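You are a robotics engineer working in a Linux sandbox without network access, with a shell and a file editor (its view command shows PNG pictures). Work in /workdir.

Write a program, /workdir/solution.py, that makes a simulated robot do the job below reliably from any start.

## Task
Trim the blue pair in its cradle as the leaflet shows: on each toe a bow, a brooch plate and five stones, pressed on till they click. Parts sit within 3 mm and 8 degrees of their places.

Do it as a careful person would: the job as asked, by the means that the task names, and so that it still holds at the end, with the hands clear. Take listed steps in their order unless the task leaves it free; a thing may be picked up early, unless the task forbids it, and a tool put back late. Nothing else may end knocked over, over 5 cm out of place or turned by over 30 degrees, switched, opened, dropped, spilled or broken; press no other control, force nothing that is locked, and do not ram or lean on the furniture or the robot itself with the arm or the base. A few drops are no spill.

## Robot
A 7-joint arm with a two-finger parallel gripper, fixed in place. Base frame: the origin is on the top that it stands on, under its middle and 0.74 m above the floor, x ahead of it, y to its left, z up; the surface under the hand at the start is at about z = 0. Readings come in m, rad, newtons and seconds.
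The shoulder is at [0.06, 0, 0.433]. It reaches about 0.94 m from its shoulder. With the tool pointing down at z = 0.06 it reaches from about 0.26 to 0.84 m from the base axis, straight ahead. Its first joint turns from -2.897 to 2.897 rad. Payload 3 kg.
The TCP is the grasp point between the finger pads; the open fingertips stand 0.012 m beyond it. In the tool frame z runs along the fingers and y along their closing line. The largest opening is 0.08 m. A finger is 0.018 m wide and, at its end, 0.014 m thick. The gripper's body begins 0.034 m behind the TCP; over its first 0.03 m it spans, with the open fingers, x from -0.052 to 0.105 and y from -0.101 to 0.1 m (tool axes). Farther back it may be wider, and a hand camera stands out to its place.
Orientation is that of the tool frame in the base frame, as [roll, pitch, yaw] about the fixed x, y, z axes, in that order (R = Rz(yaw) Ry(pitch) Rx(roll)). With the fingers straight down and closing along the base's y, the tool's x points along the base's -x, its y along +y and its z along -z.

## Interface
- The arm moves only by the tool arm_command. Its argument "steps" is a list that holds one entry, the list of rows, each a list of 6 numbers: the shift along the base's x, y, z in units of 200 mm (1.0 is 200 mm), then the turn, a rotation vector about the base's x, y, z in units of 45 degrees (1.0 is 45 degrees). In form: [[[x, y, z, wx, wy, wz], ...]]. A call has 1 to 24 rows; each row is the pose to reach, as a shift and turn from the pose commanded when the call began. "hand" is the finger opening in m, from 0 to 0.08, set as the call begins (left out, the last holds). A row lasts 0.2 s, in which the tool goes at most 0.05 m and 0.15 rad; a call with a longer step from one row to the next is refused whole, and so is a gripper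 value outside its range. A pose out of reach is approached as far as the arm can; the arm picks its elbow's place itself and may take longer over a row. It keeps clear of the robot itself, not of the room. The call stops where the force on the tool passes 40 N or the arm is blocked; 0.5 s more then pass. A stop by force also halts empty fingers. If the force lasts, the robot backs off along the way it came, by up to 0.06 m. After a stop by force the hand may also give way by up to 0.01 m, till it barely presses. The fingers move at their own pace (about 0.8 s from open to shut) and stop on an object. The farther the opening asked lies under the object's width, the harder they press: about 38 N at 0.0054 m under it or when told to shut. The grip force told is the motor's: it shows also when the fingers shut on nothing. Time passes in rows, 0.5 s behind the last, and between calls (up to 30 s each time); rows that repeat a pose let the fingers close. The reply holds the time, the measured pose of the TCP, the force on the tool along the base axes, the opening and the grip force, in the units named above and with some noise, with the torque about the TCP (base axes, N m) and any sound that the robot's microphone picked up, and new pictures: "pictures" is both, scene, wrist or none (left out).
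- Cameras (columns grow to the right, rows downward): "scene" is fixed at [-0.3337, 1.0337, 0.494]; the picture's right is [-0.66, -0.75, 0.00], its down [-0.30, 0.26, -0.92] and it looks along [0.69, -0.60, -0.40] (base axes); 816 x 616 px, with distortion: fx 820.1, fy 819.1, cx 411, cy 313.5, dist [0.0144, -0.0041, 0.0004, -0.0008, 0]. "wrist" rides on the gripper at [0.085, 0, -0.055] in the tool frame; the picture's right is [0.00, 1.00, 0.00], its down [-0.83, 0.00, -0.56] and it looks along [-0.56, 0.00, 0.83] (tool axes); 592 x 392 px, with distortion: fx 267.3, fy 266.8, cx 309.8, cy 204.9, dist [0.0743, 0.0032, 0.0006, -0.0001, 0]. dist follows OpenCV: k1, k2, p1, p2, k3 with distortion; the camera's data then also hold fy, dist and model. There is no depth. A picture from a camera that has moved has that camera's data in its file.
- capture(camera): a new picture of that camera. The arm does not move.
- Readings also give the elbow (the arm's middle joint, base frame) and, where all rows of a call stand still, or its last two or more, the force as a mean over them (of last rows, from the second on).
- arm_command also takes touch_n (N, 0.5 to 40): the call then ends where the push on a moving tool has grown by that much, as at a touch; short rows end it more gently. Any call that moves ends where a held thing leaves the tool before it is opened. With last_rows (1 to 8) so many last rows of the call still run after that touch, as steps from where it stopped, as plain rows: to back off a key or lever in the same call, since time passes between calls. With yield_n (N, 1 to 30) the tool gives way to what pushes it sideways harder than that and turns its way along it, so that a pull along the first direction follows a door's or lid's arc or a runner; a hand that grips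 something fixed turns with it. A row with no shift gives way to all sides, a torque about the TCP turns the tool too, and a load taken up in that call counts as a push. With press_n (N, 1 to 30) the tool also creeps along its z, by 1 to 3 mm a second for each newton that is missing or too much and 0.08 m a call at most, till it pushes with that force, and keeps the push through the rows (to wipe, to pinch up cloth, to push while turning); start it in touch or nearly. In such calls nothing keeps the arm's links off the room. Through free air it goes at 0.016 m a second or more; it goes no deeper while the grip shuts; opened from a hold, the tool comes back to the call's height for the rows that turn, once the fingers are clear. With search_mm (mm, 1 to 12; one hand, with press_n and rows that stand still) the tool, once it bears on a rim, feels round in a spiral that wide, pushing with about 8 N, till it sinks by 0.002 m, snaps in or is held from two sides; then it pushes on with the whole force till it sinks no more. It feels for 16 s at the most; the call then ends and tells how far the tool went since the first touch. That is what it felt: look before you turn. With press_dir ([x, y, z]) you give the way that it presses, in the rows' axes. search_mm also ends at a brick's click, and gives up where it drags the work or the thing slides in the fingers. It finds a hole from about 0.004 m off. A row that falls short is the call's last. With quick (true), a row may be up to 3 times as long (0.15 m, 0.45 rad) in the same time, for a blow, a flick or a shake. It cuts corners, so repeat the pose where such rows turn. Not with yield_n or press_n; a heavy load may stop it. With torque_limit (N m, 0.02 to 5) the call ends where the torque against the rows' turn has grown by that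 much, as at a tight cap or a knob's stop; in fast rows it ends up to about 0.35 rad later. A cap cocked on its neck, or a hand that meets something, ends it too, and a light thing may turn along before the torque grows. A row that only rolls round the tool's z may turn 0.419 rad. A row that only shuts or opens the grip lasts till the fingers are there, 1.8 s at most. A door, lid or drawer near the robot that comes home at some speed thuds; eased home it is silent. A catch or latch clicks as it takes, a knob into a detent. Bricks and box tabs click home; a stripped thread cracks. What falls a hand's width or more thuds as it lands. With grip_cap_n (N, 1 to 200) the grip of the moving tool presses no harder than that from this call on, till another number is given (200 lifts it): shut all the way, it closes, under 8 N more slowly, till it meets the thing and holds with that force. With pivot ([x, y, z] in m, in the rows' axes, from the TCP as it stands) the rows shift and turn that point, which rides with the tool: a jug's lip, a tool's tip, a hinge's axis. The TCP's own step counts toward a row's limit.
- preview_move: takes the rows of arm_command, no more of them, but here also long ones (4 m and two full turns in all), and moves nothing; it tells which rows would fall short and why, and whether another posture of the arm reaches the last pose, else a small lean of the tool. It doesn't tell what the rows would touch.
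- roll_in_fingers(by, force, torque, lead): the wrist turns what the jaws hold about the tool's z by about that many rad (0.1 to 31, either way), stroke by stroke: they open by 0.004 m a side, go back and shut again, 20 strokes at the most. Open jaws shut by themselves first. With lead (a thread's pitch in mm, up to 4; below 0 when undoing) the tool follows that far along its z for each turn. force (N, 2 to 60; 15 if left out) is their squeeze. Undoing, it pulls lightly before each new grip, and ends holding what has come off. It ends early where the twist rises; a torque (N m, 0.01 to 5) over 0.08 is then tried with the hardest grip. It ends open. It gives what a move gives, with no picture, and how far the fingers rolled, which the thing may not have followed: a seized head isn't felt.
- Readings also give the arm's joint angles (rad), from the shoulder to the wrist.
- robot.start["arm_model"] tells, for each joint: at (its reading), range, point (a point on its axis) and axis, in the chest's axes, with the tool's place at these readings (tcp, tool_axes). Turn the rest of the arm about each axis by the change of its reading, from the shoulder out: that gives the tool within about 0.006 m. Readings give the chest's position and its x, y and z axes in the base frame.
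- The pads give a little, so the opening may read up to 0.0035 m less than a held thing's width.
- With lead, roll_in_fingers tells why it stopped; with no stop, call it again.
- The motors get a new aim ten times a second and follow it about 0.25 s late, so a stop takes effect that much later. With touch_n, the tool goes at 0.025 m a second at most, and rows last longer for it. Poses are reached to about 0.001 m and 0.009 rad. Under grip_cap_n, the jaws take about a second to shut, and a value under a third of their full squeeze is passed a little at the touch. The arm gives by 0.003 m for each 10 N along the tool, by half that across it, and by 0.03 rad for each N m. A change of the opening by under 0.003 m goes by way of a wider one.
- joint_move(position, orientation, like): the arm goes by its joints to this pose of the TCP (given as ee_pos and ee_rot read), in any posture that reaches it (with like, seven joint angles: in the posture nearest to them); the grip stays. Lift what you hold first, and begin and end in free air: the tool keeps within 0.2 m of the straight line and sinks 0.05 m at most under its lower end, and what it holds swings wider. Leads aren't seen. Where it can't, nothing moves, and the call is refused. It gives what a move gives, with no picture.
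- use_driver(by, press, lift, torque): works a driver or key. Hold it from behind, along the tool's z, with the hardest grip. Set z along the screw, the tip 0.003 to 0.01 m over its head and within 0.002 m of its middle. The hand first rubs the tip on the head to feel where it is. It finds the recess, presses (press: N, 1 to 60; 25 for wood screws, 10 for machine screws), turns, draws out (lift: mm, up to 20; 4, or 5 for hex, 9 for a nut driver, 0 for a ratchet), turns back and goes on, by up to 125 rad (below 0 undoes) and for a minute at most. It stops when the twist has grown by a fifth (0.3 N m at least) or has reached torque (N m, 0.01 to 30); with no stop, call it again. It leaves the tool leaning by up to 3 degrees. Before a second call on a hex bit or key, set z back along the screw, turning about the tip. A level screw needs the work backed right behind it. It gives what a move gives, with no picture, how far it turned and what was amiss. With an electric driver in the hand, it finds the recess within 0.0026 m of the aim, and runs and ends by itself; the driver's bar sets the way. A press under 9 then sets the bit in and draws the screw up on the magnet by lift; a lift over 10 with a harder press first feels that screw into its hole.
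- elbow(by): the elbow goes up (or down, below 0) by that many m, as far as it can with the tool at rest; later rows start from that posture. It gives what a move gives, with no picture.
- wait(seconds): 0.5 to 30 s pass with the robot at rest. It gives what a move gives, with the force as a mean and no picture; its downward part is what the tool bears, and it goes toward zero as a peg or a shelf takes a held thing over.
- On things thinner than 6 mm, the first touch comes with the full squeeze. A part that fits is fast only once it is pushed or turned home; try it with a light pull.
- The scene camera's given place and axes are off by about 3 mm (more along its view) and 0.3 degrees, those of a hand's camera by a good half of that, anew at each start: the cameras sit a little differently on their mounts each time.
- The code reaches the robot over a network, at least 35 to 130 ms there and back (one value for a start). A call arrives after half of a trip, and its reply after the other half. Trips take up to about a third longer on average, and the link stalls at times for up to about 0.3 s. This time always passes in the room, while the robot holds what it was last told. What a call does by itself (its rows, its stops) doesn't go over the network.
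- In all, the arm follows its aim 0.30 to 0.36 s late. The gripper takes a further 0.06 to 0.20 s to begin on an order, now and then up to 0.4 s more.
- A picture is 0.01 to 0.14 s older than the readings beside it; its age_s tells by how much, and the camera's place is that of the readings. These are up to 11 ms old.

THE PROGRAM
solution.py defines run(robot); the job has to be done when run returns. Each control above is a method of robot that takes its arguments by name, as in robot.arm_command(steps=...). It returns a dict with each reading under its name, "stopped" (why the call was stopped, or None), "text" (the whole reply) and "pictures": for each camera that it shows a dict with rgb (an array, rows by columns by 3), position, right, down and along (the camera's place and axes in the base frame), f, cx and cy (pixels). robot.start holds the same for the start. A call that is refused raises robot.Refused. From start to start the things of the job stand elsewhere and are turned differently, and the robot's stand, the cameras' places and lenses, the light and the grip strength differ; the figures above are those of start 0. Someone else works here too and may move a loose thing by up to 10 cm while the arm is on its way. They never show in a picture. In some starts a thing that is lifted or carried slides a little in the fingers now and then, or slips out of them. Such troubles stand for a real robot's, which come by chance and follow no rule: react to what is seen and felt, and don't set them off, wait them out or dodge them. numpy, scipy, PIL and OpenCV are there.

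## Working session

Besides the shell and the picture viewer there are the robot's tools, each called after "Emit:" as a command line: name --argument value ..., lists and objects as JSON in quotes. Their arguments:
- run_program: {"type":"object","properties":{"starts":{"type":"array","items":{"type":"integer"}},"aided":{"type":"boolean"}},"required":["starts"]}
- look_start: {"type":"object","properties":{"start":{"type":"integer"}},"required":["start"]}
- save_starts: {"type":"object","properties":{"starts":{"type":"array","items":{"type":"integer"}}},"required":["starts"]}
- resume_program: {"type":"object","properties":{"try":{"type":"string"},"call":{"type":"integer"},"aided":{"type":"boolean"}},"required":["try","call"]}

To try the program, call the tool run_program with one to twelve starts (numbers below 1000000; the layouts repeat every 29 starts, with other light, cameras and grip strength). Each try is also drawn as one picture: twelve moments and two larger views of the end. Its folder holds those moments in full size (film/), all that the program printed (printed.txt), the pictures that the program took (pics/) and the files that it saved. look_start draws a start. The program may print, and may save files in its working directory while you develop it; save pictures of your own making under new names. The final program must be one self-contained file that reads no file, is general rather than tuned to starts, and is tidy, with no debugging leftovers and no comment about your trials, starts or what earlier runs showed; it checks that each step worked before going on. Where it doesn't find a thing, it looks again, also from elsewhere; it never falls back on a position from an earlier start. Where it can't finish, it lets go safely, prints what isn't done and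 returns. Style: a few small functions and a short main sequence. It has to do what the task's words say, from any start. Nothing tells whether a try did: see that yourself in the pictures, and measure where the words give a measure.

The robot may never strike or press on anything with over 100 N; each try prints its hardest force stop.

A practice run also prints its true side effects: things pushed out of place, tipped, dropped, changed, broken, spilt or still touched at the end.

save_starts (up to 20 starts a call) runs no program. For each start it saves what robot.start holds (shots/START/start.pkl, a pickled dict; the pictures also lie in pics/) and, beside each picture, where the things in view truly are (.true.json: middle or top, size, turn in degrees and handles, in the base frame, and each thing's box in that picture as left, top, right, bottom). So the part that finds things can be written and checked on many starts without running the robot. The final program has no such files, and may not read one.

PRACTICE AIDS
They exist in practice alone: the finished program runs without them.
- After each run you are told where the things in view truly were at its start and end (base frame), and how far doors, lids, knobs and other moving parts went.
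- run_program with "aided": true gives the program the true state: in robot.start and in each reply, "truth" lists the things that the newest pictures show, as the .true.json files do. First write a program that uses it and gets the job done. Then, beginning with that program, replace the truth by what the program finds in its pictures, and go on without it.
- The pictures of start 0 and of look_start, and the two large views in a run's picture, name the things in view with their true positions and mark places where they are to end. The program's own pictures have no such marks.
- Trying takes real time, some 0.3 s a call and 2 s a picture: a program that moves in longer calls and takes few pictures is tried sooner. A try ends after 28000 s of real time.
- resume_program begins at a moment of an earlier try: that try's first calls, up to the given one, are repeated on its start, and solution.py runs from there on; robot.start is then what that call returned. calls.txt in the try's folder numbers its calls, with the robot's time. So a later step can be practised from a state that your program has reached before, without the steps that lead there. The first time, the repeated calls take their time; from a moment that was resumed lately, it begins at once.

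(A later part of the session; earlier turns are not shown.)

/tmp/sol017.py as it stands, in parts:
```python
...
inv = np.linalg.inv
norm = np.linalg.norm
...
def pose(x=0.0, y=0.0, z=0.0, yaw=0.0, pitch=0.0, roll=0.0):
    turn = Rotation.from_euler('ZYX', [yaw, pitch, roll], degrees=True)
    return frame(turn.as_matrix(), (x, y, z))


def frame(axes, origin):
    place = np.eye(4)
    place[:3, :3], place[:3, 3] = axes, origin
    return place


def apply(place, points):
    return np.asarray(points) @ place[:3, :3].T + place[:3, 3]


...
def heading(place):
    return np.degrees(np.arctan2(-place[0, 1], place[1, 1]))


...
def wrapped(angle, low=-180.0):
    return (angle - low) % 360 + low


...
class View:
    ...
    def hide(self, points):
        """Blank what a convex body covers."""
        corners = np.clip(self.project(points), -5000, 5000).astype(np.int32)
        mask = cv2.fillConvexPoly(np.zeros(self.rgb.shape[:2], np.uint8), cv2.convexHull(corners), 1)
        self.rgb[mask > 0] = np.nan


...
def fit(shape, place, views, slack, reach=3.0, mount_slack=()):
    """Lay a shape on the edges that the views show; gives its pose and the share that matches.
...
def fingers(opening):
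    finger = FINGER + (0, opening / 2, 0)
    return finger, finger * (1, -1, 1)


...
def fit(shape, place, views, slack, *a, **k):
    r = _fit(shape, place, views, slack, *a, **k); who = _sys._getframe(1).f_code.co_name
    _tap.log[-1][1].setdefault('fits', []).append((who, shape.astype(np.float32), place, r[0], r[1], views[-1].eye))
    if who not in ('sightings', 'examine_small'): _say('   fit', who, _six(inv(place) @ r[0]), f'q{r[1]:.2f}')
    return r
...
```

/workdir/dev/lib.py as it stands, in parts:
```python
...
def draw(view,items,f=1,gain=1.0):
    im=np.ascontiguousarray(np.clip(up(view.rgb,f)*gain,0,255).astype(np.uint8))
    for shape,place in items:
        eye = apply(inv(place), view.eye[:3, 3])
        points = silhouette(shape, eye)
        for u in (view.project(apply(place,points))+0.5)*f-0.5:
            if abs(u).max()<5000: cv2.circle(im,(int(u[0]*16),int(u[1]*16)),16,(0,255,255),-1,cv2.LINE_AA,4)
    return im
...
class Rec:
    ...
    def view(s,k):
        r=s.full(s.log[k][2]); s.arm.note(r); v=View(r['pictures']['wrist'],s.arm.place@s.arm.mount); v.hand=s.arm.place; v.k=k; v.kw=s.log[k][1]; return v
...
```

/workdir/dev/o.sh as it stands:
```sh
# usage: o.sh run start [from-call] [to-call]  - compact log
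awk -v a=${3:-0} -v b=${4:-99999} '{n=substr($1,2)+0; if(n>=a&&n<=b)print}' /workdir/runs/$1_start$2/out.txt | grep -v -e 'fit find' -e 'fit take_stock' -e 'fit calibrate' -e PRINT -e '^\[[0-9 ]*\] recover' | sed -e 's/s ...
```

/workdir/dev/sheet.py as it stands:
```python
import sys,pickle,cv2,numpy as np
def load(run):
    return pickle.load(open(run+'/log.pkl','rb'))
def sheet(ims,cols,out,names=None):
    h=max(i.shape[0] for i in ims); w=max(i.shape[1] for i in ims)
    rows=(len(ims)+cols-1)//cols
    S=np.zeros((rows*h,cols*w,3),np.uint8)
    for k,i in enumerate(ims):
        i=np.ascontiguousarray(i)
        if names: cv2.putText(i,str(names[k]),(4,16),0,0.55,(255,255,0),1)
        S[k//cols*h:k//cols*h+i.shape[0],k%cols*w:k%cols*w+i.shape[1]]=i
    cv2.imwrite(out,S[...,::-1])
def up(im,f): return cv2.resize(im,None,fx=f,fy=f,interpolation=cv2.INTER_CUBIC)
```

Emit:
resume_program --try "runs/017_start35" --call 41 --aided true

```text
start 35: the program ran to its end; ended at 209 s after 61 calls; force stops 0; side effects: blue shoe l is still touched; picture: runs/019_start35/film.png
truly, at the start (base frame, m): shoe cradle middle [0.421, -0.11, 0.027], turned -135.0 degrees; blue left shoe middle [0.179, -0.342, 0.063], turned 45.0 degrees; blue right shoe middle [0.26, -0.261, 0.063], turned 45.0 degrees; white bow middle [0.573, 0.247, 0.024], turned -135.0 degrees; gold brooch plate middle [0.674, 0.146, 0.025], turned -135.0 degrees; white bow middle [0.621, 0.199, 0.024], turned -135.0 degrees; gold brooch plate middle [0.726, 0.094, 0.025], turned -135.0 degrees; pink stone middle [0.476, 0.032, 0.015], turned 60.0 degrees; pink stone middle [0.332, 0.1, 0.015], turned 174.0 degrees; pink stone middle [0.455, 0.064, 0.015], turned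 -52.0 degrees; pink stone middle [0.529, 0.182, 0.015], turned 130.0 degrees; green centre stone middle [0.457, 0.168, 0.018], turned -134.0 degrees; pink stone middle [0.808, 0.11, 0.015], turned -53.0 degrees; pink stone middle [0.588, -0.066, 0.015], turned 123.0 degrees; pink stone middle [0.378, 0.104, 0.015], turned 165.0 degrees; pink stone middle [0.427, 0.148, 0.015], turned 85.0 degrees
truly, at the end (base frame, m): shoe cradle middle [0.42, -0.109, 0.027], turned -135.0 degrees; blue left shoe middle [0.38, -0.147, 0.093], turned 45.0 degrees; blue right shoe middle [0.26, -0.261, 0.063], turned 45.0 degrees; white bow middle [0.573, 0.247, 0.024], turned -135.0 degrees; gold brooch plate middle [0.674, 0.146, 0.025], turned -135.0 degrees; white bow middle [0.621, 0.199, 0.024], turned -135.0 degrees; gold brooch plate middle [0.726, 0.094, 0.025], turned -135.0 degrees; pink stone middle [0.476, 0.032, 0.015], turned 60.0 degrees; pink stone middle [0.332, 0.1, 0.015], turned 174.0 degrees; pink stone middle [0.455, 0.064, 0.015], turned -52.0 degrees; pink stone middle [0.529, 0.182, 0.015], turned 130.0 degrees; green centre stone middle [0.457, 0.168, 0.018], turned -134.0 degrees; pink stone middle [0.808, 0.11, 0.015], turned -53.0 degrees; pink stone middle [0.588, -0.066, 0.015], turned 123.0 degrees; pink stone middle [0.378, 0.104, 0.015], turned 165.0 degrees; pink stone middle [0.427, 0.148, 0.015], turned 85.0 degrees
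  (30.3,-63.5) z68.8  (30.1,-61.7) z65.5  (31.8,-60.4) z67.0  (31.6,-58.6) z66.8  (30.7,-58.0) z65.4
  (30.5,-62.2) z68.3  (29.0,-62.6) z66.6  (29.8,-60.5) z59.1  (29.8,-58.5) z59.1  (30.3,-57.4) z63.3
  (28.8,-63.0) z68.5  (27.4,-62.2) z67.2  (27.9,-60.7) z63.3  (29.1,-58.9) z59.8  (28.6,-57.0) z66.7
  (26.3,-63.4) z68.5  (26.7,-62.2) z65.8  (26.4,-59.3) z62.0  (26.9,-59.9) z62.0  (26.3,-57.7) z65.9
  (26.0,-63.3) z68.2  (25.0,-61.2) z70.1  (25.2,-59.8) z68.6  (25.0,-59.0) z69.2  (25.6,-57.4) z69.1
[[-29.1, 3.9, 21.8, 180.0, 0.0, -32.2], [-28.6, 3.2, 24.6, 180.0, 3.0, -36.4]] [-28.84   3.46  23.08 180.     1.5  -33.92]
```

View /workdir/start0/pics/000_wrist.png

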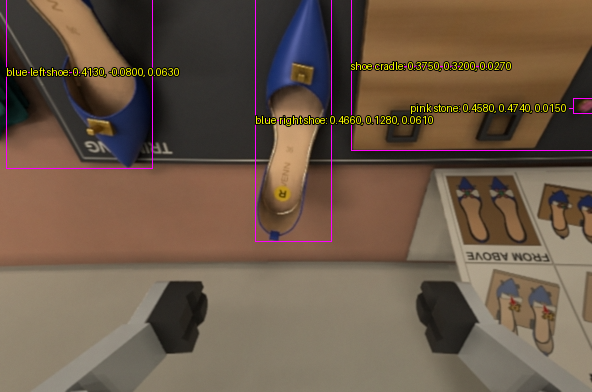

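Emit:
resume_program --try "runs/017_start33" --call 79 --aided true

```text
start 33: the program ran to its end; ended at 290 s after 61 calls; force stops 0; side effects: blue shoe r is still touched; picture: runs/020_start33/film.png
truly, at the start (base frame, m): shoe cradle middle [0.202, -0.372, 0.027], turned -82.0 degrees; blue left shoe middle [-0.115, -0.368, 0.063], turned 0.0 degrees; blue right shoe middle [0.0, -0.368, 0.063], turned 0.0 degrees; white bow middle [0.58, -0.23, 0.024], turned -180.0 degrees; gold brooch plate middle [0.58, -0.373, 0.025], turned 180.0 degrees; white bow middle [0.58, -0.298, 0.024], turned -180.0 degrees; gold brooch plate middle [0.58, -0.447, 0.025], turned 180.0 degrees; pink stone middle [0.642, -0.519, 0.015], turned 88.0 degrees; pink stone middle [0.507, -0.216, 0.015], turned 44.0 degrees; pink stone middle [0.664, -0.483, 0.015], turned -147.0 degrees; pink stone middle [0.398, -0.337, 0.015], turned 92.0 degrees; green centre stone middle [0.646, -0.264, 0.018], turned -25.0 degrees; pink stone middle [0.165, -0.206, 0.015], turned 84.0 degrees; pink stone middle [0.427, -0.335, 0.015], turned -31.0 degrees; pink stone middle [0.367, -0.464, 0.015], turned -62.0 degrees; pink stone middle [0.525, -0.174, 0.015], turned -151.0 degrees
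truly, at the end (base frame, m): shoe cradle middle [0.202, -0.372, 0.027], turned -83.0 degrees; blue left shoe middle [0.206, -0.428, 0.081], turned 97.0 degrees; blue right shoe middle [0.192, -0.316, 0.09], turned 96.0 degrees; white bow middle [0.58, -0.23, 0.024], turned 180.0 degrees; gold brooch plate middle [0.58, -0.373, 0.025], turned 180.0 degrees; white bow middle [0.58, -0.298, 0.024], turned 180.0 degrees; gold brooch plate middle [0.58, -0.447, 0.025], turned 180.0 degrees; pink stone middle [0.642, -0.519, 0.015], turned 88.0 degrees; pink stone middle [0.507, -0.216, 0.015], turned 44.0 degrees; pink stone middle [0.664, -0.483, 0.015], turned -147.0 degrees; pink stone middle [0.398, -0.337, 0.015], turned 92.0 degrees; green centre stone middle [0.646, -0.264, 0.018], turned -25.0 degrees; pink stone middle [0.165, -0.206, 0.015], turned 84.0 degrees; pink stone middle [0.427, -0.335, 0.015], turned -31.0 degrees; pink stone middle [0.367, -0.464, 0.015], turned -62.0 degrees; pink stone middle [0.525, -0.174, 0.015], turned -151.0 degrees
  (32.6,64.3) z71.5  (32.4,62.4) z71.6  (32.4,61.8) z71.0  (32.6,58.8) z70.7  (32.7,58.0) z69.8
  (30.8,64.2) z74.1  (30.6,62.4) z68.4  (32.1,61.5) z69.1  (30.4,59.0) z66.5  (31.1,58.5) z67.1
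  (29.8,63.6) z74.8  (28.5,64.1) z75.8  (29.9,59.9) z67.0  (29.3,59.6) z63.7  (29.3,59.0) z63.1
  (28.1,64.0) z74.2  (27.6,61.8) z70.5  (28.4,61.5) z66.6  (27.8,60.0) z62.4  (27.4,58.2) z62.2
  (27.7,63.4) z72.5  (26.4,63.0) z72.3  (26.6,60.7) z68.1  (27.0,60.2) z63.7  (26.6,58.9) z71.5
[[-29.0, -3.8, 19.2, 180.0, 0.0, -34.8], [-29.3, -2.9, 20.6, 180.0, 2.0, -37.4]] [-29.6   -3.49  19.31 180.     1.4  -37.39]
```

```bash
cd /workdir; cat > dev/w5.py <<'E'
from lib import *
np.set_printoptions(precision=1,suppress=True)
# true in-hand motion of the load between pictures of one carry
for run in sys.argv[1:]:
    log=pickle.load(open(run+'/tap.pkl','rb')); first=None
    hand=lambda i: frame(Rotation.from_euler('xyz', log[i][2]['ee_rot']).as_matrix()*(-1,1,-1),1000*np.array(log[i][2]['ee_pos']))
    for k,(n,kw,r) in enumerate(log):
        if n=='arm_command' and kw.get('hand',0)>0: first=None
        F=[f for f in kw.get('fits',[]) if f[0]=='see_load']
        if not F: continue
        H=hand(k); seen=inv(H)@F[0][3]; P=apply(seen,F[0][1][:,:3].astype(float))
        T=r['truth']; T=T['things'] if isinstance(T,dict) else T
        want=P.mean(0) if len(P)<40 or np.ptp(P,axis=0).max()<90 else np.array([-29,0,22])
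        C=[apply(inv(H),1000*np.array(t['centre'])) for t in T]; i=int(np.argmin([norm(c-want) for c in C])); c=C[i]
        if first is None: first=(c,P,T[i]['tilt']); continue
        eye=apply(inv(H),F[0][5][:3,3]); ray=(P-eye)/norm(P-eye,axis=1,keepdims=True); perp=norm(np.cross(P-first[1],ray),axis=1).mean()
        if perp>0.45 or (norm(c-first[0])>1.7 and norm(c-want)<6): print(run[-11:],k,T[i]['name'][:9],'true',c-first[0],'tilt',first[2],T[i]['tilt'],'seen',(P-first[1]).mean(0),'perp %.2f'%perp,'q%.2f'%F[0][4])
    del log
E
cd dev; python3 w5.py /workdir/runs/017_*; grep -c 'preview' /workdir/runs/017_*/out.txt; W=200 sh o.sh 017 34 125 160 | grep -v fit_shoe
```

```text
017_start30 54 blue left true [ 1.  -0.3  1. ] tilt 0 2 seen [0.4 0.1 1.4] perp 1.22 q0.84
017_start30 56 blue left true [ 1.7 -1.6  0.9] tilt 0 4 seen [ 0.6 -0.4  1. ] perp 1.61 q0.65
017_start30 59 blue left true [ 1.5 -1.   1.1] tilt 0 1 seen [ 0.6 -0.6  1. ] perp 1.71 q0.79
017_start30 123 white bow true [ 0.   0.7 -0.1] tilt 0 1 seen [0.3 0.2 1. ] perp 1.22 q0.53
017_start33 48 blue left true [ 1.4 -0.2  1.1] tilt 0 3 seen [0.5 0.1 1.2] perp 1.31 q0.84
017_start33 50 blue left true [ 0.9 -0.6  1.6] tilt 0 1 seen [0.5 0.1 1.3] perp 1.32 q0.84
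017_start33 101 white bow true [ 0.1 -0.3 -1.9] tilt 0 0 seen [ 0.2 -0.2 -2.4] perp 1.77 q0.69
017_start33 103 white bow true [ 0.3 -0.  -2.5] tilt 0 1 seen [ 0.  -0.2 -2.2] perp 1.71 q0.67
017_start33 118 white bow true [-0.4 -0.1 -2.7] tilt 0 1 seen [ 0.3 -0.2 -2.5] perp 1.72 q0.69
017_start33 120 white bow true [-0.2 -0.5 -1.6] tilt 0 1 seen [ 0.2 -0.1 -2.2] perp 1.57 q0.64
017_start33 140 white bow true [ 0.  -0.4  0.5] tilt 0 1 seen [0.4 0.2 0.2] perp 0.52 q0.60
017_start33 270 pink ston true [ 0.5  0.3 -0.8] tilt 0 1 seen [ 0.7 -0.1 -1.4] perp 0.70 q0.92
017_start33 272 pink ston true [ 0.3  0.4 -1.5] tilt 0 1 seen [ 1.3  0.  -1.9] perp 0.76 q1.00
017_start33 274 pink ston true [ 0.7  0.2 -1.3] tilt 0 1 seen [ 1.4  0.  -1.9] perp 0.75 q1.00
017_start33 511 gold broo true [-230.1  -43.7  -19.9] tilt 0 0 seen [ 0.4 -0.1 -1.9] perp 1.22 q1.00
017_start33 513 pink ston true [-215.3  -39.1  -16.6] tilt 0 0 seen [ 0.7 -0.1 -2.1] perp 1.22 q0.97
017_start33 538 green cen true [-0.5  0.1  0.2] tilt 1 1 seen [ 1.3 -0.2 -1.6] perp 0.49 q0.83
017_start35 51 blue left true [0.2 0.1 0.9] tilt 0 3 seen [0.4 0.1 1.5] perp 1.39 q0.77
017_start35 53 blue left true [ 0.2 -0.7  1.3] tilt 0 1 seen [0.4 0.1 1.5] perp 1.39 q0.77
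017_start35 100 blue left true [-0.5  0.3 -0.6] tilt 0 1 seen [-0.1  0.3 -0.3] perp 0.70 q0.81
017_start35 102 blue left true [-0.7  0.4 -0.3] tilt 0 1 seen [-0.1  0.3 -0.3] perp 0.70 q0.77
017_start36 133 blue righ true [0.  1.2 0.4] tilt 1 3 seen [ 0.1 -0.  -0. ] perp 0.61 q0.75
017_start36 139 blue righ true [-0.3  1.5 -0.3] tilt 1 3 seen [ 0.1 -0.   0. ] perp 0.58 q0.80
/workdir/runs/017_start29/out.txt:0
/workdir/runs/017_start30/out.txt:0
/workdir/runs/017_start33/out.txt:0
/workdir/runs/017_start34/out.txt:0
/workdir/runs/017_start35/out.txt:0
/workdir/runs/017_start36/out.txt:0
[125 311] take_stock mat [345,264,0] -0 s1.00; leafl [545,487,0] -0 s1.00; cradl [374,270,9] -0 s1.00; right [449,-78,9] 91 s0.92; rack [339,627,9] -0 s0.64; bow [297,628,21] 4 s0.98; bow [231,628,21]
[129 341]    fit examine_shoe [0.0,-0.2,0.0,-0.0,0.0,0.0] q0.86
[129 341] locate ('right shoe',[451.7,-77.0,9.0,91.3,0.0,0.0]) 
[135 352]    fit see_load [0.0,0.7,0.1,-0.1,1.3,-0.7] q0.70
[136 354] pick ([87.7,3.3,33.6,-0.8,-0.2,0.0],'w',49.2,'polar',[2.0,386.0,68.0,89.0,-0.0,0.0],'grip',32.1) 
[138 359]     . stopped in row 9: the held thing left the tool; the commanded pose is  ['heard: thud'] z 241.6 F [-0.9,-0.1,-0.4] w 0.0
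[138 359] SETBACK in seat the arm was stopped: stopped in row 9: the held thing left the tool; the commanded pose is now the measured one
[142 366]     joint_move [0.78,-0.183,-0.719,2.515,-0.168,0.773,-0.66] [0.091,-0.138,-0.024,2.519,0.0,0.763,-0.787]
[148 372] take_stock mat [345,264,0] -0 s1.00; leafl [546,487,0] -0 s1.00; cradl [374,270,9] -0 s1.00; right [476,-69,9] 96 s0.93; rack [340,627,9] -0 s0.63; bow [298,628,21] 4 s0.98; bow [232,628,21]
[152 407]    fit examine_shoe [0.3,-0.3,0.0,-0.1,0.0,0.0] q0.83
[152 407] locate ('right shoe',[477.9,-68.9,9.0,96.4,0.0,0.0]) 
[157 416]    fit see_load [0.1,0.9,-0.0,0.2,1.2,0.0] q0.81
[158 418] pick ([86.0,3.3,36.4,-0.8,-0.1,-0.0],'w',50.0,'polar',[2.0,405.0,70.0,93.0,0.0,-0.0],'grip',32.7) 
```

```bash
cd /workdir; cat > dev/w6.py <<'E'
from lib import *
np.set_printoptions(precision=1,suppress=True)
# host fit in the hover picture against the fit in the look picture
E=[]; ims=[]
for run in sys.argv[1:]:
    r=Rec(run); log=r.log
    for k,(n,kw,rep) in enumerate(log):
        if kw.get('touch_n')==2.5 and rep['grip_width']<0.045:
            j=max(i for i in range(k) if any(f[0]=='check_host' for f in log[i][1].get('fits',[])))
            fh=[f for f in log[j][1]['fits'] if f[0]=='check_host'][0]; shape=fh[1].astype(float); host=fh[3]
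            m=max(i for i in range(k) if log[i][2]['pictures']); sl=[f for f in log[m][1]['fits'] if f[0]=='see_load'][0]
            z=min((27,72,78),key=lambda z:abs(z-host[2,3])); host=pose(*host[:2,3],z,heading(host))
            res=[]
            for i in (j,m):
                v=r.view(i); f=[f for f in log[i][1]['fits'] if f[0]=='see_load'][0]; v.eye=f[5]
                for p in fingers(r.arm.width): v.hide(apply(v.hand,p))
                P=apply(f[3],f[1][:,:3].astype(float)); c=P.mean(0); P=c+(P-c)*1.15
                v.hide(np.vstack([P+(0,0,3),P-(0,0,8)]))
                p,q=fit(shape,host@pose(0.7,-0.7),[v],(2,2,0,1 if z==27 else 4),4); res.append((p,q))
            R=inv(pose(yaw=heading(v.hand)))[:3,:3]; d=(R@(res[1][0][:3,3]-res[0][0][:3,3]))[:2]
            print(run[-2:],k,z,d,'yaw %.1f'%wrapped(heading(res[1][0])-heading(res[0][0])),'q %.2f %.2f'%(res[0][1],res[1][1]))
            if k in (93,247,332,419,520,229): v.rgb=np.nan_to_num(v.rgb); ims.append(draw(v,[(shape,res[1][0])],1,1.3))
sheet(ims,3,'/workdir/v/a.png',list(range(len(ims))))
E
cd dev; python3 w6.py 017_start29 017_start33 | paste - - 
```

```text
29 93 27 [-0.4 -0.5] yaw 0.5 q 0.93 0.39	29 110 27 [-0.3 -0.3] yaw 0.4 q 0.95 0.32
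29 143 27 [-0.1 -0.4] yaw 0.6 q 0.92 0.32	29 176 27 [-0.2 -0.6] yaw 0.6 q 0.95 0.29
29 208 27 [-0.6 -0.5] yaw 0.6 q 0.95 0.32	29 229 27 [0.3 0. ] yaw 0.4 q 0.92 0.32
29 247 72 [-0.2  0.2] yaw 0.0 q 0.96 1.00	29 268 72 [0.1 0.2] yaw -0.1 q 0.97 0.91
29 293 78 [0.3 0.2] yaw 0.2 q 0.83 0.99	29 332 78 [0.7 0. ] yaw -0.0 q 0.83 0.35
29 354 78 [ 0.7 -0.1] yaw 0.1 q 0.86 0.56	29 378 78 [1.  0.6] yaw -0.5 q 0.82 0.42
29 399 78 [ 0.3 -0.6] yaw -0.3 q 0.94 0.39	29 419 78 [0.4 0. ] yaw 0.1 q 0.81 0.89
29 454 78 [0.5 0. ] yaw 0.1 q 0.87 0.29	29 474 78 [1.  0.3] yaw 0.3 q 0.87 0.41
29 498 78 [0.6 0.1] yaw -0.2 q 0.82 0.83	29 520 78 [0.5 0.3] yaw 0.1 q 0.80 0.85
33 104 27 [ 0.5 -0.4] yaw -0.2 q 0.93 0.39	33 123 27 [-0.1 -0.3] yaw -0.1 q 0.93 0.39
33 146 27 [0.2 0.4] yaw -0.3 q 0.97 0.32	33 164 72 [ 0.  -0.2] yaw 0.1 q 0.93 1.00
33 181 72 [0.2 0.1] yaw 0.1 q 0.93 1.00	33 204 72 [ 0. -0.] yaw -0.2 q 0.92 1.00
33 254 78 [ 0.7 -0.5] yaw 0.4 q 0.77 0.78	33 275 78 [0.7 0.1] yaw 0.1 q 0.93 0.33
33 295 78 [ 0.9 -0.2] yaw 0.1 q 0.88 0.65	33 338 78 [0.1 0. ] yaw 0.0 q 0.84 0.86
33 362 78 [ 0.1 -0. ] yaw 0.1 q 0.96 0.75	33 386 78 [0.2 0. ] yaw 0.1 q 0.93 0.30
33 411 78 [0.4 0.3] yaw 0.2 q 0.91 0.88	33 493 78 [ 0.2 -0.2] yaw 0.0 q 0.84 0.88
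33 515 78 [ 0.3 -0.3] yaw 0.0 q 0.85 0.85	33 544 78 [-0.   0.1] yaw 0.2 q 0.84 0.85
```

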